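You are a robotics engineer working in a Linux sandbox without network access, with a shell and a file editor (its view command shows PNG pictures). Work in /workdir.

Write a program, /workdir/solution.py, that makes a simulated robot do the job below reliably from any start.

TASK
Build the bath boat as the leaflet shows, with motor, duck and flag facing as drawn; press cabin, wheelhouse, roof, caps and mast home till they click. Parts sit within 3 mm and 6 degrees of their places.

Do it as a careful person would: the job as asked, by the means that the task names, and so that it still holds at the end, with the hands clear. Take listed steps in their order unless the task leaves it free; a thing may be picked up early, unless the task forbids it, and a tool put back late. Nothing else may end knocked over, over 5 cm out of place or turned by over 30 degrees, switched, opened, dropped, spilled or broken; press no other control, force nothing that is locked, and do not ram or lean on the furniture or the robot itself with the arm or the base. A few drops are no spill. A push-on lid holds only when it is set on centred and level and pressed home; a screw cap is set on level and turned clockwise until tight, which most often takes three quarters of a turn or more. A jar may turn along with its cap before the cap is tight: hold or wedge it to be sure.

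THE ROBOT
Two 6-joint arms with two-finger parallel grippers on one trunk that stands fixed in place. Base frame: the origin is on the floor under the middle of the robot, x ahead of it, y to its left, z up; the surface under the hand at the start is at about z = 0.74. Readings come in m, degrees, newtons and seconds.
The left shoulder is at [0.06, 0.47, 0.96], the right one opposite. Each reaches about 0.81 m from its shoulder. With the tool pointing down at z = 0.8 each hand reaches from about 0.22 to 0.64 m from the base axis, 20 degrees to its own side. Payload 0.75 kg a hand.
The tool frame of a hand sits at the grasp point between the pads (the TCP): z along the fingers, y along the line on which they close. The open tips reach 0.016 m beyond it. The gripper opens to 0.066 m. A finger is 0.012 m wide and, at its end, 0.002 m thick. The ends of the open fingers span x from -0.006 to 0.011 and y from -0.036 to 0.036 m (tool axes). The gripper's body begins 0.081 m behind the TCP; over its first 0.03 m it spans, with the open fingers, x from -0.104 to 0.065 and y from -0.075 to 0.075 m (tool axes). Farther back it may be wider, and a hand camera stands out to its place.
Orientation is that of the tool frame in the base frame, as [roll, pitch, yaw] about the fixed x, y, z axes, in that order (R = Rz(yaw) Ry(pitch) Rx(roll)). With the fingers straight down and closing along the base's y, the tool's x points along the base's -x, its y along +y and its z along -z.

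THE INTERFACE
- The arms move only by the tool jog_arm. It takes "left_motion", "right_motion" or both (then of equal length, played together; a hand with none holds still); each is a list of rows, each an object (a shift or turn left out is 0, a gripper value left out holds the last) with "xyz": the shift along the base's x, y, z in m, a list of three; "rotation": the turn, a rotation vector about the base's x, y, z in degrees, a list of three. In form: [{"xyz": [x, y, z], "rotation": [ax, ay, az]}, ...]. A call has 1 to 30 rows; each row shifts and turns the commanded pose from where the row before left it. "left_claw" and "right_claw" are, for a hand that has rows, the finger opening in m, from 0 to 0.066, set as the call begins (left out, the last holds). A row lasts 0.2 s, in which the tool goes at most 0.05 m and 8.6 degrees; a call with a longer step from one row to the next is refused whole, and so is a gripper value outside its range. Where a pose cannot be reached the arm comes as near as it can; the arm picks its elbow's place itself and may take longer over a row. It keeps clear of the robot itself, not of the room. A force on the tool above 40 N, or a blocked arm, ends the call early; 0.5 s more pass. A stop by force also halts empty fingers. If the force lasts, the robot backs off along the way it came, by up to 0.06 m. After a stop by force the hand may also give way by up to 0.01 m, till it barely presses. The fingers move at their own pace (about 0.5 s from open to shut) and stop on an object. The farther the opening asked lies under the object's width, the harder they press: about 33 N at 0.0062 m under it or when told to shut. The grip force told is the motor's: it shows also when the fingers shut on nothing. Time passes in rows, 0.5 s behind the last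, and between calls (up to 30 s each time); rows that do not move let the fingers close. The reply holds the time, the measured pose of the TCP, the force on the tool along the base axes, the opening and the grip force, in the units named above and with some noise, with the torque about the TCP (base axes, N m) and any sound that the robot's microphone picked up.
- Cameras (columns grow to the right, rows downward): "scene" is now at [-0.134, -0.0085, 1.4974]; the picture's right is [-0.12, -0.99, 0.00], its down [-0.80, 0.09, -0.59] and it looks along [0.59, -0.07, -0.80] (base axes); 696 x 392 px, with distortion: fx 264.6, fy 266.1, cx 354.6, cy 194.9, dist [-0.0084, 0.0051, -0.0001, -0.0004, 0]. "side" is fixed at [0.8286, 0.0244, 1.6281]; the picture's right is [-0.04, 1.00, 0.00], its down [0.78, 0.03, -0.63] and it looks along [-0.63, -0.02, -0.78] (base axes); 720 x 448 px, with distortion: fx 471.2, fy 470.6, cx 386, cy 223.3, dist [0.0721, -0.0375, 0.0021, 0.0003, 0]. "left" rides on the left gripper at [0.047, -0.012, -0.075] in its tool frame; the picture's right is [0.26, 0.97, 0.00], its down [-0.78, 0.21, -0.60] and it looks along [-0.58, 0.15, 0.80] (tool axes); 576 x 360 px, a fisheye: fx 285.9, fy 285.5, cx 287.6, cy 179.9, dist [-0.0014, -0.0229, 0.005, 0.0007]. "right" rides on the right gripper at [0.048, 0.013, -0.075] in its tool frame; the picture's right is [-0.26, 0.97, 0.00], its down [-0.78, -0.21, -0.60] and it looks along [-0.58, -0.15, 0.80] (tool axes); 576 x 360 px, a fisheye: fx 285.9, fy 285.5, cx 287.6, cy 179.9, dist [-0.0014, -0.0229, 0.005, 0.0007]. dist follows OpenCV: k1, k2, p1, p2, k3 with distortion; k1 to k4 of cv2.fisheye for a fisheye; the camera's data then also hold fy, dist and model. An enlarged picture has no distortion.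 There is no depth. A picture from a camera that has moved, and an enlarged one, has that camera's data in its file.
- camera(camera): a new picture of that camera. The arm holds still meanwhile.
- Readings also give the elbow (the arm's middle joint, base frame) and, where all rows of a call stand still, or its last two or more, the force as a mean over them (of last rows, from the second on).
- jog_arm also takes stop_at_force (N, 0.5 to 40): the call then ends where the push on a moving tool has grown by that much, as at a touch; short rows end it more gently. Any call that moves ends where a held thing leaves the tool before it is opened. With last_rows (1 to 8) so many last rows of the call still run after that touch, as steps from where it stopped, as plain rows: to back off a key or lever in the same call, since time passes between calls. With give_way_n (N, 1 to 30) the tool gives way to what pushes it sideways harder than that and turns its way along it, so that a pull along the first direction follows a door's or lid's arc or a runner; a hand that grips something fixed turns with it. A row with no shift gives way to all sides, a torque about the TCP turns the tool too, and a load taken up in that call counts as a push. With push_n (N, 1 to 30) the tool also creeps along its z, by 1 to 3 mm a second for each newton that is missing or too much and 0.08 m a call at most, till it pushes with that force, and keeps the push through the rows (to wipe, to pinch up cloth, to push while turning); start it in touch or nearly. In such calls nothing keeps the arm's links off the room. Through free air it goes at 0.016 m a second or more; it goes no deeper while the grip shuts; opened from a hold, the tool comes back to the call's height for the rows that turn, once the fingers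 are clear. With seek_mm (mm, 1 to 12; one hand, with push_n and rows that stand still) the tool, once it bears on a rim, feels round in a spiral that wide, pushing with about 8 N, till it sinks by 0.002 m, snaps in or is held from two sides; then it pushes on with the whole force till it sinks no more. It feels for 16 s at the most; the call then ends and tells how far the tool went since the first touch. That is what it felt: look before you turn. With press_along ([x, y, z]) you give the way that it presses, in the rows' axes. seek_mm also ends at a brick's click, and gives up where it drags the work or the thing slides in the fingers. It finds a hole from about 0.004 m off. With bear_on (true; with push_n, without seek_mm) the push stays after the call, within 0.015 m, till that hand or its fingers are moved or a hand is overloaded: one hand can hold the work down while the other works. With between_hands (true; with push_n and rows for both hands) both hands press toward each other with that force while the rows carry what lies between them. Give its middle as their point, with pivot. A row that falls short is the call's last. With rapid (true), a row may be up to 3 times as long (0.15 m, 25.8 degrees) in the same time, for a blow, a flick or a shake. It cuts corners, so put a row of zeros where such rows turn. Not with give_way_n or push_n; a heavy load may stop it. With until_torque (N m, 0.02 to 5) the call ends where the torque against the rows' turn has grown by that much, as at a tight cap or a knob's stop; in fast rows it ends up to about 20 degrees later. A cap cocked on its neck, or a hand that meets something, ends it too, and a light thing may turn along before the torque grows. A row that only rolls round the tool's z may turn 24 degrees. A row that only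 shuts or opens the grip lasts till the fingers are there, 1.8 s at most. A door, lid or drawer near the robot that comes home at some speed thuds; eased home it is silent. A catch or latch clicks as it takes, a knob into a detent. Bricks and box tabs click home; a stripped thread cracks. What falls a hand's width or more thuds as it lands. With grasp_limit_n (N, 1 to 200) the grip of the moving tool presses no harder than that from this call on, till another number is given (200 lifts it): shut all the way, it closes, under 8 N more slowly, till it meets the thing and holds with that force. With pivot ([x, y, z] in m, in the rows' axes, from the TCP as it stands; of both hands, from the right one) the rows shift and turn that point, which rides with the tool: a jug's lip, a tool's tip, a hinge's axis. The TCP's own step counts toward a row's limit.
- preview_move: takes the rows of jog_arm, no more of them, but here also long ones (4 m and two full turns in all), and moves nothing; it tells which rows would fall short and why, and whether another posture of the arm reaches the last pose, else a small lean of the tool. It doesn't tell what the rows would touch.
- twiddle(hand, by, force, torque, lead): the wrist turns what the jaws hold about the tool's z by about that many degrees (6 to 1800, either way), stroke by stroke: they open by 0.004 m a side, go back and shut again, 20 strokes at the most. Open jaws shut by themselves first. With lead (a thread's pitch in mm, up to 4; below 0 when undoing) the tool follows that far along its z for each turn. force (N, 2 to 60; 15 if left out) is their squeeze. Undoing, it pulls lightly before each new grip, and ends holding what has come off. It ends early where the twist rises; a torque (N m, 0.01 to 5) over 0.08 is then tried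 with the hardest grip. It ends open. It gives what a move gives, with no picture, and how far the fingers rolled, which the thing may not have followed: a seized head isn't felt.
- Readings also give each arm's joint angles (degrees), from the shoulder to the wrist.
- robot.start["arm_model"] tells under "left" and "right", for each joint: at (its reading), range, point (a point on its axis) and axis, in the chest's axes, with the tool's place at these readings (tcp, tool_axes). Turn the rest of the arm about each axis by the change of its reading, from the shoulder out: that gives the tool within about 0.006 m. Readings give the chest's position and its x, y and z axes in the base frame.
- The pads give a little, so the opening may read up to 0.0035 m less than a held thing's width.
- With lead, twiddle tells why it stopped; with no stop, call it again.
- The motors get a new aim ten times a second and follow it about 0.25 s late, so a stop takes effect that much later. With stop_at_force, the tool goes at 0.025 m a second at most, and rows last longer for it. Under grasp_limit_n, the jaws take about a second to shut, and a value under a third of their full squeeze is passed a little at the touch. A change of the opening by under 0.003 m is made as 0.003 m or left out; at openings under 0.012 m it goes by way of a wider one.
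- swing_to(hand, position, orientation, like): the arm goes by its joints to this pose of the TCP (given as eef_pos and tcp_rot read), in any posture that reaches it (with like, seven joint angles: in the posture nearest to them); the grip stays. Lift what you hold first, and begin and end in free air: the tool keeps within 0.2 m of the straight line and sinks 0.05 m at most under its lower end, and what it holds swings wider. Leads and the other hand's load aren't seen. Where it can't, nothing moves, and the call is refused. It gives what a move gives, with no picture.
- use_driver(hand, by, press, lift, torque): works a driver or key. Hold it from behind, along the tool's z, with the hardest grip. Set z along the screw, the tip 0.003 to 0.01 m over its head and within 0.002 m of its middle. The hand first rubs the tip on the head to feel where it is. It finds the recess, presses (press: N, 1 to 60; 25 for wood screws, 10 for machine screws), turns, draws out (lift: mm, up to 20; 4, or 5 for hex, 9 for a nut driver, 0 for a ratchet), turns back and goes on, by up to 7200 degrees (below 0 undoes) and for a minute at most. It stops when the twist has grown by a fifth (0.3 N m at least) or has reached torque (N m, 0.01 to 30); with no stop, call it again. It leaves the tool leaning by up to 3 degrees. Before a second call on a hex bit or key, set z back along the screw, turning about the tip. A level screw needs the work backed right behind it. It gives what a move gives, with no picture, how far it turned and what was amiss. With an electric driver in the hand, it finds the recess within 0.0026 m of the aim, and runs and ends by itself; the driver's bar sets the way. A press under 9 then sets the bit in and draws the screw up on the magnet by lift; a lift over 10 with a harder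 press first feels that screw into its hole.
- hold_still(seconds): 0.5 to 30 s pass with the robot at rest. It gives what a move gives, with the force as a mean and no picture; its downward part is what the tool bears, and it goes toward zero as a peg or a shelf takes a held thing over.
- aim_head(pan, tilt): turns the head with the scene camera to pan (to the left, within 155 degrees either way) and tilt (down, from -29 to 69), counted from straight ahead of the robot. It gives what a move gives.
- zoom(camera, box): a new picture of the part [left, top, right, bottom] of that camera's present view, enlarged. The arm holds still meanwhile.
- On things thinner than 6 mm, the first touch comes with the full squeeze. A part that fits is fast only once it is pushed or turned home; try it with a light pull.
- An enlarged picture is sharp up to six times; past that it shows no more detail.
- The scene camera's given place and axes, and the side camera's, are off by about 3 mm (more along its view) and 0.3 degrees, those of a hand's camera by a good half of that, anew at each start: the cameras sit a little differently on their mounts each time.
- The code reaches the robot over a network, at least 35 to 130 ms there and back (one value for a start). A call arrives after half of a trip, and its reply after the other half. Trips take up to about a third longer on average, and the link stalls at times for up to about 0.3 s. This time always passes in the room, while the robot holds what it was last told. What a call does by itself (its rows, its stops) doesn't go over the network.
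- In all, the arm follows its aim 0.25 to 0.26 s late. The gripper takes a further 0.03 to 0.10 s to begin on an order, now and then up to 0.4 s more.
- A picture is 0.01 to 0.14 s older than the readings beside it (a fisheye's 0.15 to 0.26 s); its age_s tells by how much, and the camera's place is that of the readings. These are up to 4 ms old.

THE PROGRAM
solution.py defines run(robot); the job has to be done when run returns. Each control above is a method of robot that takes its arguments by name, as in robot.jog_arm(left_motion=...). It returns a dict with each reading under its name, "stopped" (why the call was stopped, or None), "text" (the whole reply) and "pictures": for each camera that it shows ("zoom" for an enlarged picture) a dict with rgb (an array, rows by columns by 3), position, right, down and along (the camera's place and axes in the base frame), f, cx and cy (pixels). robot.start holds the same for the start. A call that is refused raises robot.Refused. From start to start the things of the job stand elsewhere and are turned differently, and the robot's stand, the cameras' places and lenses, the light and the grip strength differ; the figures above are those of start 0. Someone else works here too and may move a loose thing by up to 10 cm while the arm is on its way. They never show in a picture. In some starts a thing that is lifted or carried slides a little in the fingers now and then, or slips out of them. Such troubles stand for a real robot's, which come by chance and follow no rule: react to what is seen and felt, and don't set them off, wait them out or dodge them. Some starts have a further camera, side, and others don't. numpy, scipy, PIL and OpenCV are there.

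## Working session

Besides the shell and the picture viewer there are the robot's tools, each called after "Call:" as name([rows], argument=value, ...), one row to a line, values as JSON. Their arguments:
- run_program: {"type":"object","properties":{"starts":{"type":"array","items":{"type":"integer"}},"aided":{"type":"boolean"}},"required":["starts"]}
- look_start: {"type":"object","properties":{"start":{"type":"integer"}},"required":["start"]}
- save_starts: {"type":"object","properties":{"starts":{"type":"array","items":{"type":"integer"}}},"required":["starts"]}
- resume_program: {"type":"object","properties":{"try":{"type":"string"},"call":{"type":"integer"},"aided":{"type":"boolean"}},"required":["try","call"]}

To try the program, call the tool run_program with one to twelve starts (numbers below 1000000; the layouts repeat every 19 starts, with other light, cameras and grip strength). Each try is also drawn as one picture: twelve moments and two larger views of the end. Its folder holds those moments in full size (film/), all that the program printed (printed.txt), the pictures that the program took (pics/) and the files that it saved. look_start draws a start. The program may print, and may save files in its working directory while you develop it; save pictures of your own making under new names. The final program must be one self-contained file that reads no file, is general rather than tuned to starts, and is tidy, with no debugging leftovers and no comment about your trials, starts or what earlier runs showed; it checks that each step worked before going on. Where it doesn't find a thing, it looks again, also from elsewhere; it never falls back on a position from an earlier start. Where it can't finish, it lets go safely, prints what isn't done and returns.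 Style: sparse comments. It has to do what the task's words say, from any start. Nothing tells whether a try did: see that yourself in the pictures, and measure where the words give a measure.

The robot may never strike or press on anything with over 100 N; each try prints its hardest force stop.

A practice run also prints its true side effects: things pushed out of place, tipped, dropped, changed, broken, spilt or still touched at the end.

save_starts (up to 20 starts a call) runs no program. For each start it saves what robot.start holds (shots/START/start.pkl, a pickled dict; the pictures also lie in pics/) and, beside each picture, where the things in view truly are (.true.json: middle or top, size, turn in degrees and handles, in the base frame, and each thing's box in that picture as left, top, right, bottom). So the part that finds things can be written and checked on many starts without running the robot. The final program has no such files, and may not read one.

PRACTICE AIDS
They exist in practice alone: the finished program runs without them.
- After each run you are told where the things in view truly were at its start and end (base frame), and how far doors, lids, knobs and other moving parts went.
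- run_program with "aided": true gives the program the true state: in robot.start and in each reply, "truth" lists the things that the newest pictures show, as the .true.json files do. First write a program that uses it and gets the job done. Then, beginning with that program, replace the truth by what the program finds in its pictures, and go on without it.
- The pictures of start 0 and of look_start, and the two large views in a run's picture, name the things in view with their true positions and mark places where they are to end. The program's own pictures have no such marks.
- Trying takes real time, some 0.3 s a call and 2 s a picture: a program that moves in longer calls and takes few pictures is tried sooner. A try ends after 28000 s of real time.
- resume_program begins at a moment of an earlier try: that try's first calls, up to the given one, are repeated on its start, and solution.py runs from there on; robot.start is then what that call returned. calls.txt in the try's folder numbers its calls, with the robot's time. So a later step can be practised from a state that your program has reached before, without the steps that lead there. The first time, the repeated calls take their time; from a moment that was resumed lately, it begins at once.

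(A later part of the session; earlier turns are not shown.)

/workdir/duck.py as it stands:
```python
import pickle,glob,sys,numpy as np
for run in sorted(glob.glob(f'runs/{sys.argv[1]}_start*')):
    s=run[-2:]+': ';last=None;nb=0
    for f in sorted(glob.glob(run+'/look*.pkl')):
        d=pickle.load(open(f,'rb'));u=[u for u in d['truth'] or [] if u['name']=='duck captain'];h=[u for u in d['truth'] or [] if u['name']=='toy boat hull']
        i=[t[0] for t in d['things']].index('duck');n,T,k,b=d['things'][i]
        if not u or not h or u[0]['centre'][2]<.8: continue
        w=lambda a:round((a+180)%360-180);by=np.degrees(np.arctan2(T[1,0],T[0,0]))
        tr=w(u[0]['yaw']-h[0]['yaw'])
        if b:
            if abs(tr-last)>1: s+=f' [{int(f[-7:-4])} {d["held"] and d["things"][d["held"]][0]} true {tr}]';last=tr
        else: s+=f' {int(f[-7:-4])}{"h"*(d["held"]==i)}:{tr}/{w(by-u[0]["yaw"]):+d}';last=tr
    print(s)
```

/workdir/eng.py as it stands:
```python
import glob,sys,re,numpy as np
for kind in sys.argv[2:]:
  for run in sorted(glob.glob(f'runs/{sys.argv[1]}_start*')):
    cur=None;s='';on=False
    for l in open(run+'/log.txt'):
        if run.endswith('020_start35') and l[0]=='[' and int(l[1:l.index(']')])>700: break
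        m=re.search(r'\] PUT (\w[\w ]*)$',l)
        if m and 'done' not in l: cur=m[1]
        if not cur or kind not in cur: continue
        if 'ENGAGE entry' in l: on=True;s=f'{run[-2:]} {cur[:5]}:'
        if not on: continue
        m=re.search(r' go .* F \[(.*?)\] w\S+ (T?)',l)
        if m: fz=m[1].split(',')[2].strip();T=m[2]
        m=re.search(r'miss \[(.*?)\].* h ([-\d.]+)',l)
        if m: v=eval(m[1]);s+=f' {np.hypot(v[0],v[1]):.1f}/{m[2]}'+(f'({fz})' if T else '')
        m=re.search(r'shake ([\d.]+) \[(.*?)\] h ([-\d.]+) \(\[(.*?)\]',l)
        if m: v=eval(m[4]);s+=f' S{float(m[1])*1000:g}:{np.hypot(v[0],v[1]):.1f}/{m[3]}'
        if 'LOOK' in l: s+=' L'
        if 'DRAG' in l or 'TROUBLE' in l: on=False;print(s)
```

```bash
cd /workdir && sed -n 285,335p src/o_eyes.py; python eng.py 020 wheelhouse cap roof; python duck.py 020
```

```text
        view.T, others = arm.camera.T, [t.body for t in hiding]
        if held:
            fit = fit_in_hand(view, thing.body, arm.tool.T, first.others)
            if convincing(fit) and fit.edges > first.edges + 0.12:
                return self.turn_to(view, arm, thing, fit.T)
        else:
            fit = fit_near(view, thing.kind, thing.middle, self.fixtures + others)
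            if fit.edges > max(0.4, beat) and fit.score > 0.5 and apart(thing.shape, fit.T, others):
                self.put_at(thing, fit.T)
                return self.track(view, arm.camera, group, hiding)
        return None

    def turn_to(self, view, arm, thing, T):
        thing.local, thing.rested = thing.local @ inv(thing.T) @ T, False
        thing.loosen(doubts(1.5, 1.5, 4, 8))
        return self.track(view, arm.camera, [thing], self.hiding(arm, [thing]))

    def check_twins(self, view, arm, thing, others):
        """Tries the poses that look nearly the same, and lying flat where a thing seems to lean."""
        view.T, doubt, kind = arm.camera.T, doubts(1.5, 1.5, 4, 12), thing.kind
        fit = Fit(view, [thing.body], doubt, others, 6)
        rivals, down = [fit.T @ turn for turn in kind.twins], -thing.T[2, :3]
        if not thing.parent and angle(levelled(kind, down), down) > 3 * DEG:
            flat = thing.T @ about(thing.shape.middle / MM, align(levelled(kind, down), down))
            rivals.append(grounded(view, thing.shape, flat, self.fixtures))
        best = best_of(view, fit, rivals, doubt, 0.06 if thing.sure else 0.02)
        if best is not fit:
            self.turn_to(view, arm, thing, best.T)
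        thing.sure = thing.sure or norm(thing.middle - view.T[:3, 3]) < 0.2

    def check_facing(self, view, arm, duck, others):
        """The beak is small and often hidden, so what the pictures say of it is added up."""
        view.T = arm.camera.T
        duck.facing = 0.9 * duck.facing + beak_evidence(view, duck.T, others)
        best = duck.facing.argmax()
        if duck.facing[best] > duck.facing[[-1, 0, 1]].max() + 0.02:
            duck.facing = np.roll(duck.facing, -best)
            self.turn_to(view, arm, duck, duck.T @ DUCK_TURNS[best])

    def vantage(self, arm, target, away, turn=None):
        """A pose from which a hand's camera sees a spot from so far away, and what it costs."""
        yaws = np.arange(0, 360, 15) * DEG
        sight = apply(arm.mount, away * unit([0, -0.12, 1]))
        T = np.array([pose(target - rz(yaw) @ DOWN @ sight, rz(yaw) @ DOWN) for yaw in yaws])
        cost = posture_cost(arm.tool, T) + (0 if turn is None else 1 - np.cos(yaws - turn))
        cost[self.relief().clearance(placed(T, arm.points(WIDE)), 15 + self.caution)[0] < (15 + self.caution) * MM] = np.inf
        return T[cost.argmin()], cost.min()

    def tour(self, more=0.0):
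        """Each hand looks over its side of the table, which also tells how it truly sits."""
        spots = ((0.0, 0.0, 1.0), (0.1, 0.2, 2.6), (0.1, 0.42, 0.8), (-0.04, 0.4, -1.2), (-0.04, 0.2, 0.0))
31 wheel: 1.5/8.0 1.1/6.5 1.4/5.9 1.5/6.1 0.8/4.5(3) 0.6/3.1(2) 0.7/2.6(3)
32 wheel: 1.2/9.7 1.7/5.8 0.1/6.1 2.6/5.2(6) 3.8/5.2(10) S1.5:5.1/5.1 4.6/5.1(5) S3:6.1/5.0 0.3/13.9 3.8/15.1 L 0.9/12.5 0.8/8.1 0.7/8.3 1.7/9.6 0.5/4.8(8) 0.8/4.9(5) S1.5:1.1/4.9 0.2/4.6(5) S3:3.3/1.3 1.6/1.9(4)
33 wheel: 2.0/6.7 2.0/6.0 1.9/8.3 0.8/7.3 1.5/5.2(5) 1.7/5.2(5) S1.5:3.0/5.3 2.8/5.2(5) S3:4.4/5.1 1.7/14.1 1.2/11.1 L 1.9/7.0 1.3/6.0 0.9/7.3 0.8/7.7 0.7/5.2(-3) 0.6/5.0(-1) S1.5:2.6/5.1 1.9/5.8(2) S3:4.6/6.8 2.3/17.7 0.2/16.5 L 5.5/14.3 0.8/5.2 0.8/5.2 0.4/5.1 1.5/4.6(11) 1.6/4.6(11) S1.5:2.1/4.6 1.3/4.6(8) S3:2.2/4.6 2.6/15.1 1.2/10.5 L 3.5/12.7 0.9/5.1 1.3/5.0 1.0/5.1 1.4/4.8(10) 1.5/4.6(11) S1.5:1.8/4.7 1.2/4.7(10) S3:4.0/0.2
34 wheel: 0.4/8.9 0.5/2.4(4) 0.5/1.2(4) 0.2/1.1(3)
35 wheel: 3.0/9.7 1.8/6.7 1.4/7.3 1.5/5.5 2.1/6.3(1) 1.6/6.3(1) S1.5:1.6/5.9 1.0/6.4(5) S3:5.0/5.4 3.0/27.1 4.2/16.4 L 2.3/8.1 0.8/5.9 1.8/5.1 0.3/5.3 0.9/4.4(3) 1.3/3.5(4) S1.5:1.3/0.9 1.0/1.2(2)
37 wheel: 1.4/9.4 1.3/7.7 1.0/8.3 1.4/6.1 1.8/2.4(4) 1.1/1.4(6) 1.1/1.3(6)
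38 wheel: 1.3/9.8 0.3/8.1 0.7/2.3(4) 0.3/1.3(4)
39 wheel: 0.7/7.7 1.6/6.3 0.7/6.6 1.3/5.6 1.1/0.4(3)
40 wheel: 0.4/8.4 0.4/1.5(3) 0.2/1.3(5)
41 wheel: 1.1/8.9 1.3/6.8 1.1/6.3 1.3/6.6 1.5/2.5(4) 1.2/1.4(4) 0.5/1.3(4)
31 cap: 2.8/9.6 2.9/9.1 1.5/11.1 1.7/11.4 1.2/6.0(-2) 1.0/3.4(1) 0.7/1.8(1) 0.6/1.7(5)
31 cap: 0.4/13.8 0.3/7.7 0.3/9.3 0.7/8.3(0) 0.8/7.4(0) S1.5:3.5/6.0 1.4/3.1(0) 1.1/1.4(3) 1.0/1.4(5)
32 cap: 0.8/13.2 0.1/9.9 0.6/8.1(0) 0.8/6.8(1) S1.5:3.3/7.2 2.7/1.4(0) 2.1/1.5(-1)
32 cap: 0.9/11.5 0.6/6.7 0.9/7.1 0.7/11.3 0.3/6.9(-1) 0.3/6.6(0) S1.5:4.1/7.5 1.2/6.5(3) S3:3.7/5.1 2.4/1.3(2) 2.1/1.1(3)
33 cap: 0.9/11.7 0.6/9.3 0.6/9.0 0.6/8.8 1.4/7.5(11) 2.3/6.9(9) S1.5:1.2/3.1 0.5/1.1(10) 0.6/1.1(11)
33 cap: 1.3/7.7 0.3/11.1 0.4/8.1(-1) 0.4/7.0(-1) S1.5:3.8/7.3 0.5/6.9(1) S3:2.0/6.8 1.6/25.4 1.7/19.4 L 2.3/13.1 1.6/9.1 1.7/8.9 0.4/10.2 1.5/5.5(1) 1.9/0.7(11)
34 cap: 0.3/13.4 0.5/13.0 0.5/12.6 1.6/9.8 0.5/6.9(0) 0.8/6.4(1) 0.9/5.4(1) S2:4.5/3.0 2.4/1.6(4) 2.4/1.7(2)
34 cap: 0.7/11.6 1.3/9.7 1.5/8.6 1.2/8.5 0.0/4.9(3) 0.2/1.5(4) 0.1/1.0(3)
35 cap: 0.8/10.0 0.7/10.1 0.8/10.6 0.5/10.9 1.0/7.6(0) 0.6/5.0(-1) 0.4/2.8(0) 0.2/2.0(2)
37 cap: 0.9/12.4 1.0/10.5 0.3/10.7 1.6/9.7(0) 1.8/8.8(0) S1.5:2.1/7.1 1.1/7.5(1) S3:0.6/7.0 2.5/28.1 0.7/13.2 L 0.2/11.0 1.3/10.3 1.2/10.4 1.2/10.7 1.3/9.6(1) 0.5/6.6(4) S1.5:3.4/3.4 2.1/1.8(2) 2.1/1.8(1)
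37 cap: 0.8/13.4 0.2/11.4 0.8/6.9(-1) 1.0/6.0(0) 1.0/5.4(0) S2:4.2/2.6 1.8/2.4(0)
38 cap: 0.5/13.4 0.7/6.5 1.0/9.0 0.6/9.5 2.2/9.3(0) 1.4/7.6(1) S1.5:2.0/7.9 2.0/7.3(4) S3:1.6/5.5 1.4/1.3(2) 1.4/1.2(3)
38 cap: 0.4/11.7 1.1/10.2 0.9/9.8 2.3/9.0 1.4/2.0(3) 0.4/0.6(10)
39 cap: 1.1/12.6 2.1/7.0 2.1/12.8 0.8/10.2 0.3/7.5(-2) 0.9/5.2(0) 0.4/2.8(0) 0.5/3.3(0) S2:2.6/1.3 1.6/1.5(0)
39 cap: 0.7/12.3 1.1/9.9 0.6/8.0 0.1/9.2 3.0/8.9(12) 3.3/8.9(11) S1.5:2.6/8.8 2.2/8.8(8) S3:3.2/8.3 0.7/20.0 2.2/16.4 L 4.2/10.4 1.6/10.7 0.2/10.9 0.4/7.3(1) 0.9/7.0(2) S1.5:2.2/5.6 2.2/1.4(3) 2.4/1.4(4)
40 cap: 1.9/10.8 0.8/10.3 0.1/10.0 0.2/6.9 0.2/7.0(0) 0.6/6.2(2) 2.2/1.5(2) 1.2/1.2(6)
40 cap: 0.6/11.7 1.6/8.4 0.8/8.6 1.1/9.7 0.0/7.2(-1) 0.4/6.8(0) S1.5:4.0/6.0 2.1/4.0(-2) 0.9/1.8(1) 0.9/1.5(2)
41 cap: 2.1/8.0 1.3/7.8 0.3/9.5 0.5/7.1(1) 0.3/6.7(4) S1.5:2.2/6.3 1.9/4.4(1) 1.9/1.4(4) 1.7/1.3(6)
41 cap: 0.6/9.3 0.9/8.9 1.0/8.3 1.1/8.0 0.5/3.4(3) 0.4/2.5(4)
31 roof: 0.3/7.2 0.9/5.6 1.0/5.5 1.2/5.7 1.9/3.6(4) 1.6/2.3(3) 1.7/2.1(8)
32 roof: 0.3/8.1 1.6/6.9 0.3/6.9 0.9/3.8(3) 0.8/3.4(3) 0.7/2.7(3)
33 roof: 0.7/5.0 1.6/6.7 0.6/7.2 1.3/8.2 0.6/2.4(-2) 0.4/2.0(-2)
34 roof: 0.5/9.1 1.3/6.8 1.4/4.4 0.4/4.0 0.5/2.1(5) 1.0/1.8(8)
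35 roof: 1.1/7.7 1.3/7.4 0.3/7.7 1.2/6.4(0) 1.5/6.3(1) S1.5:1.8/6.4 2.0/6.0(5) S3:2.9/5.8 1.4/21.0 1.0/13.6 L 0.7/8.6 0.9/8.6 0.7/8.4 0.9/8.4 0.8/2.2(4) 1.4/1.5(9)
37 roof: 0.6/8.0 1.3/7.7 1.2/8.1 0.9/8.0 2.4/5.5(0) 3.8/5.5(4) S1.5:4.1/5.5 3.9/5.3(3) S3:2.9/4.9 1.8/19.1 1.9/14.9 L 1.0/9.8 1.1/8.3 0.5/8.2 0.7/6.2 0.7/1.9(1) 1.8/0.5(8)
38 roof: 0.4/9.5 0.6/2.3(4) 1.0/0.4(12)
39 roof: 1.3/8.0 0.0/7.8 1.2/6.0(3) 1.4/5.9(10) S1.5:3.0/5.8 1.3/5.8(7) S3:3.8/5.9 1.4/17.4 1.4/15.8 L 1.5/8.1 0.3/7.9 1.3/2.9(4) 1.3/0.9(9) 1.0/0.9(10)
40 roof: 1.2/8.1 0.8/7.9 0.7/7.9 1.3/7.8 0.9/5.8(13) 1.0/5.9(13) S1.5:1.4/6.2 1.1/6.2(9) S3:3.3/6.0 0.4/18.7 0.4/13.3 L 2.3/11.9 2.3/6.9 1.1/7.0 0.3/7.1 1.5/6.5(3) 1.5/6.4(5) S1.5:2.9/6.5 2.4/6.4(5) S3:4.1/6.3 2.5/16.5 0.6/14.7 L 1.6/8.8 1.4/6.9 0.5/7.0 1.6/7.0 2.4/6.8(16) 2.8/6.6(15) S1.5:3.0/6.4 2.6/6.2(16) S3:3.4/6.2 0.8/15.4 2.4/16.2 L 1.4/9.9 1.1/6.6 2.0/7.3 0.8/7.3 1.3/2.1(9) 0.4/2.0(13)
41 roof: 1.8/6.7 1.2/6.2 0.8/4.8 1.1/5.6 1.4/5.1(4) 1.1/2.8(4) 1.1/1.8(7) 1.1/1.7(8)
31:  51h:-1/+1 52h:0/+0 53h:0/+1 54h:0/+0 55:2/-1 [86 funnel true -1]
32:  61h:0/-1 62h:2/-2 63h:2/-1 64h:2/-1 65:2/-1 [71 wheelhouse true 5]
33:  60h:2/+2 61h:-1/+3 62h:-1/+3 63:-2/+1 [77 wheelhouse true -4] [78 None true -6]
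34:  70h:0/+1 71h:-1/+2 72h:-2/+2 73:-2/+2
35:  55h:0/+0 56h:0/+0 57h:1/-1 58h:1/-1 59:1/-1 [70 wheelhouse true -7]
36: 
37:  80h:0/-1 81h:1/-1 82h:0/-1 83:0/-2 [139 None true 2]
38:  70h:0/-1 71h:0/-1 72h:0/-1 73:0/-1
39:  69h:0/+0 70h:0/-1 71h:1/-1 72h:1/-1 73:1/-1 [112 cap true -15] [121 cap true -18]
40:  62h:1/+0 63h:0/+0 64h:0/+1 65:0/+0
41:  78h:1/-1 79h:1/-1 80h:1/-1 81:1/-1 [102 None true 3]
42: 
```

```bash
cd /workdir && awk '/LOOK 110 /,/LOOK 122 /' runs/020_start39/log.txt | grep -v "fit " | cut -c1-190; cat jolt.py
```

```text
[699]   LOOK 110 r ['cap', 'hull', 'cabin']
[700]     = hull at [0.3198, -0.013, 0.7626] yaw -90.0 tilt 0.2 sd [0.2, 0.3, 0.4] [0.1, 0.1, 0.1] true [0.326, -0.014, 0.763] -90.0 0
[700]     = cabin at [0.3199, -0.0042, 0.8104] yaw -90.1 tilt 0.3 sd [0.2, 0.2, 0.4] [0.1, 0.1, 0.2] true [0.326, -0.006, 0.81] -90.0 0
[700]     = cap at [0.3201, 0.0373, 0.8654] yaw -105.3 tilt 1.7 sd [0.2, 0.4, 0.6] [0.7, 0.7, 0.2] true [0.326, 0.035, 0.865] -108.0 2
[700]     in hand [-0.8, -0.3, -1.2] [0.0, 0.2, 0.6] offset [0.4, 1.2, 18.3] tilt 1.4
[701]   r go p[0.3219, 0.0357, 0.8747] off [-0.2, 0.7, -1.6] [0.1, 0.0, 0.2] F [3, 8, 3] w23.2  q -+0++-
[701]       miss [0.3, -0.5, 1.5] [1.0, -0.6, -0.2] h 16.7
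[702]   r go p[0.3222, 0.0354, 0.8751] off [0.4, 1.0, 2.8] [0.5, 0.1, 0.1] F [-5, -8, 1] w23.2  q -+00++
[702]       miss [-0.3, -1.0, -2.9] [1.0, -0.9, -0.1] h 17.1
[702]   LOOK 111 r ['cap', 'hull', 'cabin']
[703]     find_again cabin False
[703]     = hull at [0.3198, -0.013, 0.7626] yaw -90.0 tilt 0.2 sd [0.2, 0.3, 0.4] [0.1, 0.1, 0.1] true [0.326, -0.014, 0.763] -90.0 0
[703]     = cap at [0.3204, 0.0369, 0.8643] yaw -105.0 tilt 1.2 sd [0.2, 0.3, 0.6] [0.6, 0.7, 0.2] true [0.326, 0.035, 0.864] -108.0 2
[703]     in hand [-0.8, -0.2, -1.3] [-0.4, 0.1, 0.6] offset [0.7, 0.9, 17.2] tilt 1.1
[703]   ENGAGE entry 9.2
[704]   r go p[0.3223, 0.035, 0.8705] off [0.6, 1.1, 0.8] [0.1, 0.1, -0.1] F [-9, -17, -2] w23.2  q 0+0+++
[704]       miss [-0.5, -1.0, -0.9] [1.3, -0.8, 0.1] h 12.6
[705]   r go p[0.3208, 0.0323, 0.8649] off [-0.7, -1.3, -3.5] [-0.3, 0.1, -0.1] F [-4, -7, 0] w23.2  q 0++++-
[705]       miss [1.0, 1.8, 3.7] [2.0, -1.1, 0.1] h 7.0
[706]   r go p[0.3224, 0.0352, 0.8706] off [0.9, 1.7, 2.1] [0.3, -0.2, -0.1] F [9, 18, -1] w23.2  q 0-++--
[706]       miss [-1.0, -1.8, -2.1] [-0.3, 0.1, 0.1] h 12.8
[707]   r go p[0.322, 0.034, 0.868] off [0.5, 0.5, -0.5] [0.3, -0.1, -0.1] F [10, 19, -1] w23.2  q 0-++--
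[707]       miss [-0.6, -0.6, 0.5] [-0.3, 0.1, 0.1] h 10.2
[708]   r go p[0.3217, 0.0333, 0.8653] off [0.2, -0.1, 2.7] [0.1, -0.2, 0.2] F [6, 12, -2] w23.2 T q 0-++-0
[708]       miss [-0.3, 0.1, -2.8] [-0.3, 0.2, -0.1] h 7.5
[709]   r go p[0.3211, 0.0325, 0.863] off [-0.2, -0.6, 0.9] [-0.0, -0.1, 0.2] F [9, 17, 0] w23.2 T q --++-+
[709]       miss [0.3, 0.9, -1.0] [-0.4, 0.3, -0.2] h 5.2
[709]   ENGAGED aside [0. 0. 0.]
[710]   r go p[0.3216, 0.033, 0.8606] off [0.5, 0.2, 2.7] [0.0, -0.0, -0.2] F [7, 14, 0] w23.2 T q 0-++-0
[710]       miss [-0.3, 0.3, -2.8] [-0.7, 0.5, 0.2] h 2.8
[711]   r go p[0.3215, 0.0337, 0.8611] off [0.3, 0.9, 3.2] [0.2, -0.1, -0.2] F [5, 11, 0] w22.8 T q --++--
[711]       miss [-0.2, -0.5, -3.3] [-0.9, 0.5, 0.2] h 3.3
[712]   shake 0.002 [9.0, 18.0, 1.0] h 1.3 ([-1.0, -2.4, 1.3], [-0.5, 0.3, -0.0]) 
[713]   r go p[0.3206, 0.0318, 0.8593] off [-0.3, -0.7, 1.3] [-0.1, 0.2, -0.0] F [1, 3, 0] w22.8 T q 00+0--
[713]       miss [0.7, 1.4, -1.5] [-0.9, 0.4, -0.0] h 1.5
[713]   DRAG [-0.7, -1.4, 1.5]
[713]   LOOK 112 r ['cap', 'hull', 'cabin']
[714]     find_again hull True
[714]     find_again cabin False
[714]     = hull at [0.3237, -0.0148, 0.7629] yaw -84.0 tilt 0.1 sd [0.4, 0.4, 0.4] [0.1, 0.1, 0.2] true [0.33, -0.016, 0.763] -84.0 0
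[714]     = cap at [0.319, 0.0341, 0.8489] yaw -105.0 tilt 1.1 sd [0.2, 0.4, 0.6] [0.7, 0.8, 0.2] true [0.325, 0.032, 0.848] -114.0 1
[714]     in hand [-1.0, -0.2, -1.7] [-0.2, -0.9, 0.6] offset [0.4, 0.1, 1.6] tilt 0.9
[715]   press 10 [7.2, 13.6, 10.8] h 1.5 ([0.6, 0.7, 1.5], [-0.5, 0.9, 5.9]) w22.8 
[716]   press 16 [0.2, 0.4, 11.9] h 1.5 ([0.4, 0.5, 1.5], [-0.7, 0.9, 6.0]) w22.8 
[717]    TEXT None ['heard: snap']
[717]   press 21 [3.6, 5.8, 19.6] h 0.5 ([0.5, 0.2, 0.5], [-0.7, 0.9, 6.0]) w22.8 CLICK
[718]   press 3 [-3.3, -6.0, 2.5] h 0.6 ([0.1, -0.1, 0.6], [-0.6, 0.7, 6.0]) w22.8 CLICK
[718]   DRAG [0.1, -0.1, 0.6]
[718]   RELEASE at 0.6
[719]   r grip 34.0 -> 33.8 F [1, 1, 0] 0.1
[720]   r go p[0.3213, 0.033, 0.8662] off [1.1, 2.0, 2.4] [0.4, -0.2, 0.0] F [-7, -15, -1] w33.8  q 0+--+-
[720]       miss [-1.3, -2.0, -1.7] [-0.1, 0.1, -0.0] 
[721]   r go p[0.3197, 0.0308, 0.8826] off [-0.2, -0.3, -1.9] [-0.2, 0.1, -0.0] F [-7, -14, -2] w33.8  q 0+-++-
[721]       miss [0.2, 0.3, 4.0] [1.2, -0.7, 0.0] 
[722]   r grip 66.0 -> 65.7 F [3, 5, 1] 0.2
[722]   LOOK 113 r ['cap', 'hull', 'cabin']
[723]     = cap at [0.3186, 0.0333, 0.8475] yaw -105.3 tilt 0.3 sd [0.2, 0.3, 0.5] [0.7, 0.8, 0.2] true [0.325, 0.031, 0.847] -114.0 0
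[723]     = hull at [0.3235, -0.0153, 0.763] yaw -84.2 tilt 0.1 sd [0.3, 0.3, 0.3] [0.1, 0.1, 0.2] true [0.33, -0.016, 0.763] -84.0 0
[723]     = cabin at [0.3227, -0.0064, 0.8107] yaw -84.3 tilt 0.4 sd [0.3, 0.3, 0.3] [0.1, 0.1, 0.2] true [0.329, -0.008, 0.81] -84.0 0
[723] PUT done, snapped True
[723] STEP 11 cap call 723
[723] SITS cap False [440.6, 194.7, -98.9] [-28.3, 0.8, 0.0]
[723] PLAN cap right final True cost 2.3 lean 18->10 w24 goal [0.322, 0.004, 0.841]  t 0
[723] SITS cap False [440.6, 194.7, -98.9] [-28.3, 0.8, 0.0]
[723] PICK cap
[724]   r go p[0.3179, 0.0304, 0.8991] off [-2.0, 0.5, -2.2] [-0.4, 0.2, 0.1] F [2, 3, -4] w65.7  q [63, 50, 42, -1, 89, 123]
[725]   r go p[0.5708, -0.4173, 0.906] off [3.2, -3.3, 4.5] [2.2, -0.7, -0.3] F [-10, -1, 0] w65.7  q [6, 54, 34, 1, 108, 7]
[726]   r go p[0.5673, -0.4119, 0.8046] off [-4.1, 1.6, -0.1] [0.6, 0.2, 0.1] F [3, 1, 3] w65.7  q [7, 59, 45, -1, 94, 8]
[726]   LOOK 114 r ['cap']
[727]     = cap at [0.5581, -0.416, 0.7517] yaw -1.3 tilt 30.6 sd [0.3, 0.3, 0.9] [0.8, 0.8, 0.6] true [0.565, -0.416, 0.752] 109.0 30
[728]   r go p[0.5689, -0.4152, 0.7964] off [-1.7, -1.6, 0.2] [-0.3, -0.2, 0.1] F [-20, -3, 2] w65.7  q ++--++
[728]       miss [1.6, 1.6, -0.2] [0.4, 0.2, -0.1] 
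[729]   r grip 34.0 -> 33.8 F [-20, -2, 1] 0.0
[730]   r go p[0.5696, -0.4134, 0.7864] off [0.1, 0.8, 0.2] [-0.0, -0.1, 0.0] F [-1, 0, 3] w33.8  q 0+-+--
[730]       miss [-0.1, -0.8, -0.2] [0.1, 0.2, -0.1] 
[730]   LOOK 115 r ['cap']
[731]     = cap at [0.558, -0.4159, 0.7517] yaw -1.3 tilt 30.9 sd [0.2, 0.2, 0.8] [0.6, 0.6, 0.5] true [0.565, -0.416, 0.752] 109.0 30
[732]   r go p[0.5673, -0.4147, 0.778] off [-1.4, -0.1, -0.3] [-0.1, 0.2, 0.1] F [-17, -1, 3] w33.8  q -+-++-
[732]       miss [1.4, 0.1, 0.2] [0.1, -0.2, -0.1] 
[733]   r go p[0.5693, -0.414, 0.777] off [0.6, 0.5, -1.2] [0.4, 0.1, -0.2] F [-20, -2, 2] w33.8  q 0+--0+
[733]       miss [-0.6, -0.6, 1.2] [-0.3, -0.1, 0.1] 
[734]   r go p[0.5689, -0.4147, 0.7764] off [0.1, -0.1, -0.8] [0.1, -0.1, -0.0] F [1, 0, 1] w33.8  q 0+--++
[734]       miss [-0.2, 0.1, 1.8] [-0.2, -0.2, 0.1] 
[735]   r go p[0.5681, -0.415, 0.7708] off [0.2, 0.1, 1.7] [0.1, -0.5, -0.0] F [0, 0, 3] w33.8  q 0+--0+
[735]       miss [-0.3, -0.1, -1.6] [-0.2, -0.0, 0.1] 
[736]   r go p[0.5637, -0.4166, 0.7623] off [-3.7, -1.2, -1.9] [-0.3, 0.8, 0.1] F [-19, -2, 7] w33.8  q 0+---+
[736]       miss [3.8, 1.3, 1.8] [0.2, -1.0, 0.1] 
[737]   r go p[0.5639, -0.4165, 0.7621] off [-3.5, -1.1, -2.0] [-0.1, 1.2, 0.1] F [-12, -2, 7] w33.4  q ++-+--
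[737]       miss [3.6, 1.2, 1.9] [0.0, -1.3, 0.0] 
[738]   r go p[0.5669, -0.415, 0.7606] off [-0.5, 0.3, -3.4] [0.1, 0.3, -0.2] F [10, 1, 5] w33.8  q ++-0-+
[738]       miss [0.5, -0.4, 3.5] [-0.1, -0.7, 0.3] 
[739]   r grip 0.0 -> 22.8 F [17, 1, 7] 30.5
[740]   r go p[0.5648, -0.4168, 0.7615] off [-2.2, -0.0, -4.3] [-0.0, 0.1, 0.1] F [15, 1, 1] w22.8  q ++-++0
[740]       miss [2.2, -0.0, 5.2] [0.1, -0.5, -0.0] 
[741]   r go p[0.5651, -0.4168, 0.7771] off [-1.8, 0.0, -1.2] [0.0, 0.4, -0.1] F [-15, -1, 0] w22.8  q ++--+0
[741]       miss [1.9, -0.0, 3.6] [0.2, -1.5, 0.0] 
[741] PUT cap
[742]   r go p[0.5563, -0.4185, 0.8731] off [-1.5, -0.9, -4.0] [-0.2, 1.0, -0.2] F [3, 0, -5] w22.8  q [6, 58, 34, -1, 111, 8]
[743]   r go p[0.3252, 0.019, 0.902] off [2.0, 7.4, 3.0] [-0.6, 0.7, 0.6] F [9, 14, -1] w22.8  q [59, 42, 57, 6, 76, -52]
[743]   LOOK 116 r ['cap', 'hull', 'cabin']
[744]     = hull at [0.3237, -0.0151, 0.763] yaw -84.2 tilt 0.1 sd [0.3, 0.3, 0.4] [0.1, 0.1, 0.2] true [0.33, -0.016, 0.763] -84.0 0
[744]     = cap at [0.3251, 0.0163, 0.8906] yaw 111.4 tilt 2.3 sd [0.2, 0.4, 0.6] [0.7, 0.7, 0.4] true [0.331, 0.014, 0.89] -138.0 1
[744]     = cabin at [0.323, -0.0062, 0.8107] yaw -84.3 tilt 0.4 sd [0.2, 0.2, 0.4] [0.1, 0.1, 0.2] true [0.329, -0.008, 0.81] -84.0 0
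[744]     in hand [0.7, -0.2, -4.2] [-0.2, 0.6, -0.3] offset [3.3, 12.1, 43.1] tilt 2.0
[745]   r go p[0.3228, 0.0108, 0.8909] off [0.5, 0.8, 1.6] [0.3, 0.1, 0.4] F [8, 14, -1] w22.8  q --++-0
[745]       miss [-0.5, -0.9, -1.6] [-0.3, -0.1, -0.4] h 31.8
[746]   r go p[0.3217, 0.0083, 0.8841] off [-0.0, -0.3, 1.8] [-0.0, 0.0, 0.0] F [9, 14, -1] w22.8  q --++-+
[746]       miss [-0.0, 0.4, -1.8] [-0.2, -0.2, 0.0] h 25.0
[746]   LOOK 117 r ['cap', 'hull', 'cabin']
[747]     = hull at [0.3238, -0.0149, 0.763] yaw -84.1 tilt 0.1 sd [0.2, 0.2, 0.3] [0.1, 0.1, 0.1] true [0.33, -0.016, 0.763] -84.0 0
[747]     = cap at [0.3224, 0.0059, 0.8736] yaw 110.7 tilt 2.6 sd [0.2, 0.4, 0.5] [0.6, 0.7, 0.4] true [0.328, 0.004, 0.873] -139.0 1
[747]     = cabin at [0.3231, -0.006, 0.8107] yaw -84.2 tilt 0.5 sd [0.2, 0.2, 0.3] [0.1, 0.1, 0.2] true [0.329, -0.008, 0.81] -84.0 0
[747]     in hand [0.6, -0.3, -5.1] [0.5, -2.1, -0.4] offset [0.5, 2.1, 26.2] tilt 3.1
[747] TROUBLE the cap has slid in the fingers
[748]   r grip 0.0 -> 22.8 F [8, 13, -1] 29.8
[748] SITS cap False [-0.6, 1.5, 26.1] [-0.2, 3.1, 0.0]
[748] PLAN cap right final True cost 1.0 lean 11->7 w24 goal [0.322, 0.004, 0.841] hold t 1353.0
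[748] PUT cap
[749]   r go p[0.3223, 0.0094, 0.9125] off [0.4, 1.4, 0.4] [0.2, -0.3, 0.1] F [0, 0, -6] w22.8  q [58, 37, 64, 7, 72, -53]
[750]   r go p[0.3236, 0.0109, 0.9158] off [0.4, -1.6, 3.7] [0.5, -0.2, -0.4] F [-8, -13, -2] w22.8  q [59, 39, 59, 5, 77, -51]
[751]   r go p[0.3219, 0.0117, 0.8983] off [-1.3, -0.8, 1.2] [-0.1, 0.0, 0.1] F [1, 1, 4] w22.8  q [59, 40, 60, 5, 75, -51]
[751]   LOOK 118 r ['cap', 'hull', 'cabin']
[752]     find_again cabin False
[752]     = hull at [0.3237, -0.0149, 0.763] yaw -84.1 tilt 0.1 sd [0.2, 0.3, 0.3] [0.1, 0.1, 0.1] true [0.33, -0.016, 0.763] -84.0 0
[752]     = cap at [0.3227, 0.0088, 0.8877] yaw 110.9 tilt 1.5 sd [0.2, 0.4, 0.5] [0.6, 0.7, 0.4] true [0.329, 0.007, 0.887] -139.0 2
[752]     in hand [0.8, -0.2, -4.9] [0.3, -1.2, -0.4] offset [0.8, 4.5, 40.2] tilt 1.1
[753]   r go p[0.3233, 0.0119, 0.8877] off [0.8, 0.9, -0.5] [-0.2, 0.2, 0.1] F [1, 2, 4] w22.8  q -+++--
[753]       miss [-0.8, -0.9, 0.7] [0.5, -0.4, -0.1] h 29.5
[754]   r go p[0.3219, 0.0093, 0.8784] off [0.1, -0.7, -2.5] [-0.0, -0.0, 0.1] F [2, 3, 3] w22.8  q -+++--
[754]       miss [-0.1, 0.6, 2.9] [0.8, -0.6, -0.1] h 20.3
[754]   LOOK 119 r ['cap', 'hull', 'cabin']
[755]     = hull at [0.3238, -0.0148, 0.763] yaw -84.1 tilt 0.2 sd [0.2, 0.2, 0.3] [0.1, 0.1, 0.1] true [0.33, -0.016, 0.763] -84.0 0
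[755]     = cap at [0.3221, 0.0063, 0.8676] yaw 110.9 tilt 1.3 sd [0.2, 0.4, 0.5] [0.6, 0.7, 0.4] true [0.328, 0.004, 0.867] -139.0 2
[755]     = cabin at [0.3231, -0.0059, 0.8107] yaw -84.2 tilt 0.5 sd [0.2, 0.2, 0.3] [0.1, 0.1, 0.1] true [0.329, -0.008, 0.81] -84.0 0
[755]     in hand [0.7, -0.2, -4.9] [0.2, -1.3, -0.4] offset [0.1, 1.9, 20.1] tilt 1.0
[756]   r go p[0.3217, 0.0089, 0.8765] off [0.3, -0.2, 0.5] [-0.1, -0.0, -0.0] F [3, 4, 3] w22.8  q -+++--
[756]       miss [-0.3, 0.2, -0.1] [0.8, -0.6, -0.1] h 18.3
[757]   r go p[0.321, 0.0077, 0.8721] off [-0.1, -0.7, 0.1] [-0.1, 0.0, 0.1] F [2, 3, 3] w22.8  q -+++--
[757]       miss [0.0, 0.7, 0.3] [0.8, -0.6, -0.1] h 13.9
[757]   LOOK 120 r ['cap', 'hull', 'cabin']
[758]     = hull at [0.3238, -0.0148, 0.763] yaw -84.1 tilt 0.2 sd [0.2, 0.2, 0.2] [0.1, 0.1, 0.1] true [0.33, -0.016, 0.763] -84.0 0
[758]     = cap at [0.3214, 0.0048, 0.8613] yaw 110.9 tilt 1.7 sd [0.2, 0.4, 0.5] [0.6, 0.7, 0.4] true [0.327, 0.003, 0.861] -139.0 2
[758]     = cabin at [0.3232, -0.0059, 0.8107] yaw -84.1 tilt 0.6 sd [0.2, 0.2, 0.3] [0.1, 0.1, 0.1] true [0.329, -0.008, 0.81] -84.0 0
[758]     in hand [0.8, -0.2, -4.9] [0.1, -1.0, -0.4] offset [-0.7, 0.3, 13.8] tilt 1.3
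[758]   ENGAGE entry 9.2
[759]   r go p[0.3209, 0.0075, 0.8705] off [0.1, -0.7, 1.1] [-0.2, 0.1, -0.2] F [3, 4, 3] w22.8  q -+++--
[759]       miss [-0.1, 0.7, -0.6] [1.0, -0.7, 0.0] h 12.3
[760]   r go p[0.3212, 0.0089, 0.8681] off [0.4, 0.9, 0.9] [0.2, -0.1, 0.3] F [3, 3, 3] w22.8  q -+++--
[760]       miss [-0.5, -1.0, 0.8] [0.4, -0.4, -0.4] h 9.9
[761]   r go p[0.3203, 0.0076, 0.8662] off [-0.4, -0.5, -1.8] [-0.0, 0.0, 0.0] F [1, 3, 1] w22.8  q -+++++
[761]       miss [0.5, 0.4, 2.7] [0.7, -0.7, -0.1] h 8.0
[762]   r go p[0.3209, 0.008, 0.8674] off [0.1, 0.0, 1.2] [-0.0, 0.1, -0.3] F [-6, -10, 0] w22.8  q -++0-0
[762]       miss [-0.1, -0.1, 1.5] [0.6, -0.7, 0.2] h 9.2
[763]   r go p[0.3218, 0.0104, 0.8671] off [1.0, 2.5, 4.4] [0.5, -0.1, 0.1] F [4, 7, 12] w22.8 T q -++--0
[763]       miss [-1.2, -2.7, -4.2] [-0.2, -0.4, -0.1] h 8.9
[764]   r go p[0.3219, 0.0106, 0.8672] off [1.1, 2.7, 4.8] [0.6, -0.2, -0.1] F [6, 9, 11] w22.8 T q -++--0
[764]       miss [-1.3, -3.0, -4.7] [-0.5, -0.2, -0.0] h 8.9
[765]   shake 0.0015 [0.0, -1.0, 6.0] h 8.8 ([0.3, 2.6, 8.8], [-0.6, -0.2, 0.0]) 
[766]   r go p[0.3206, 0.0098, 0.8671] off [-0.1, 2.1, 4.7] [0.7, -0.1, 0.1] F [1, 2, 8] w22.8 T q -++-++
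[766]       miss [-0.1, -2.2, -4.6] [-0.6, -0.1, -0.2] h 8.8
[767]   shake 0.003 [-1.0, -2.0, 8.0] h 8.3 ([-1.4, 2.9, 8.3], [-0.7, -0.2, -0.1]) 
[768]   r go p[0.3222, 0.0098, 0.8781] off [0.7, 0.2, -1.0] [0.1, -0.3, -0.3] F [-7, -12, -1] w22.8  q -+--++
[768]       miss [-0.7, -0.2, 1.2] [0.4, 0.1, 0.3] h 20.0
[769]   r go p[0.3211, 0.0108, 0.8746] off [0.0, 2.0, 1.1] [0.3, -0.1, 0.2] F [-6, -10, 0] w22.8  q -+-++-
[769]       miss [-0.1, -2.2, -1.2] [0.6, -0.2, -0.4] h 16.4
[769]   LOOK 121 r ['cap', 'hull', 'cabin']
[770]     = hull at [0.3229, -0.0158, 0.763] yaw -83.8 tilt 0.2 sd [0.2, 0.2, 0.3] [0.1, 0.1, 0.2] true [0.328, -0.017, 0.763] -84.0 0
[770]     = cap at [0.3219, 0.0077, 0.8638] yaw 111.3 tilt 5.1 sd [0.2, 0.4, 0.5] [0.7, 0.8, 0.4] true [0.328, 0.005, 0.863] -138.0 5
[770]     = cabin at [0.3222, -0.0069, 0.8107] yaw -83.9 tilt 0.6 sd [0.2, 0.2, 0.3] [0.1, 0.1, 0.2] true [0.328, -0.01, 0.81] -84.0 0
[770]     in hand [1.2, -0.2, -5.0] [-0.9, 2.8, -0.2] offset [0.9, 3.8, 16.3] tilt 4.5
[771]   r go p[0.3154, 0.0067, 0.8688] off [-4.2, 0.7, -1.4] [-0.6, 0.1, 0.3] F [8, 13, -2] w22.8  q --++--
[771]       miss [4.2, -0.6, 1.3] [0.6, -0.1, -0.3] h 10.4
[772]   r go p[0.3208, 0.0049, 0.8692] off [1.2, -1.0, 0.1] [-0.0, 0.0, -0.1] F [7, 12, -2] w22.8  q --++--
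[772]       miss [-1.2, 1.0, -0.0] [0.1, -0.1, 0.1] h 10.7
[773]   r go p[0.3195, 0.0059, 0.8694] off [-0.2, 0.1, -0.0] [0.1, 0.1, 0.0] F [6, 10, -2] w22.8  q 0-++--
[773]       miss [0.2, -0.1, -0.2] [-0.3, -0.5, 0.0] h 10.9
[774]   r go p[0.32, 0.0056, 0.8658] off [0.3, 0.1, 2.3] [0.2, -0.3, 0.2] F [7, 12, 1] w22.8 T q 0-++-0
[774]       miss [-0.4, -0.0, -2.6] [-0.9, 0.1, 0.0] h 7.3
[775]   r go p[0.3202, 0.0051, 0.8654] off [1.0, -0.2, 2.6] [0.3, -0.2, 0.2] F [7, 10, 2] w22.8 T q +0+--+
[775]       miss [-0.8, 0.5, -2.8] [-0.9, 0.8, -0.0] h 7.0
[776]   shake 0.0015 [1.0, 1.0, -3.0] h 5.6 ([0.8, -2.0, 5.6], [-0.8, 0.7, 0.1]) 
[776]   ENGAGED aside [0. 0. 0.]
[777]   r go p[0.32, 0.0033, 0.8599] off [1.2, -1.3, 1.1] [0.2, -0.1, -0.2] F [7, 10, 3] w22.8 T q +0000+
[777]       miss [-0.8, 2.1, -1.4] [-1.5, 1.2, 0.4] h 1.4
[778]   r go p[0.3197, 0.0031, 0.8599] off [1.1, -1.2, 1.0] [0.2, -0.1, 0.0] F [7, 11, 4] w22.8 T q +0+0-+
[778]       miss [-0.6, 2.3, -1.4] [-1.8, 1.4, 0.3] h 1.4
[778]   DRAG [0.6, -2.3, 1.4]
[778]   LOOK 122 r ['cap', 'hull', 'cabin']
import pickle,glob,sys,re,numpy as np
w=lambda a:round((a+180)%360-180)
tot={}
for run in sorted(sum((glob.glob(f'runs/{r}_start*') for r in sys.argv[1:]),[])):
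    log=open(run+'/log.txt').read().split('\n');prev=None
    for f in sorted(glob.glob(run+'/look*.pkl')):
        d=pickle.load(open(f,'rb'));tr={u['name']:u for u in d['truth'] or []}
        if not d['things'][9][3] or not all(k in tr for k in('duck captain','toy boat hull','upper deck')) or tr['duck captain']['centre'][2]<.8: continue
        if run.endswith('020_start35') and d['call']>770: break
        now=(d['call'],tr['duck captain']['yaw'],tr['toy boat hull']['yaw'],tr['duck captain']['tilt'],tr['upper deck']['yaw'],d['held'] and d['things'][d['held']][0],np.array(tr['toy boat hull']['centre']))
        if prev:
            L=[l for l in log if l and l[0]=='[' and prev[0]<=int(l[1:l.index(']')])<now[0]]
            sh=[re.search(r'shake ([\d.]+).* h ([-\d.]+)',l).groups() for l in L if ' shake ' in l];pr=sum(' press ' in l for l in L)
            dd=w(now[1]-now[4]-prev[1]+prev[4]);dh=w(now[2]-prev[2])
            key=(prev[5],'shake' if sh else 'press' if pr else 'other'); tot.setdefault(key,[]).append(abs(dd))
            if abs(dd)>=3 or now[3]>2 and prev[3]<=2: print(run[-11:],prev[0],now[0],prev[5],'duck',dd,'tilt',now[3],'hull',dh,np.round((now[6]-prev[6])[:2]*1000),[(float(a)*1000,b) for a,b in sh],'press'*(pr>0))
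        prev=now
for k,v in sorted(tot.items(),key=str):
    if k[0]: print(k,len(v),'>=2:',sum(x>=2 for x in v),'>=4:',sum(x>=4 for x in v))
```

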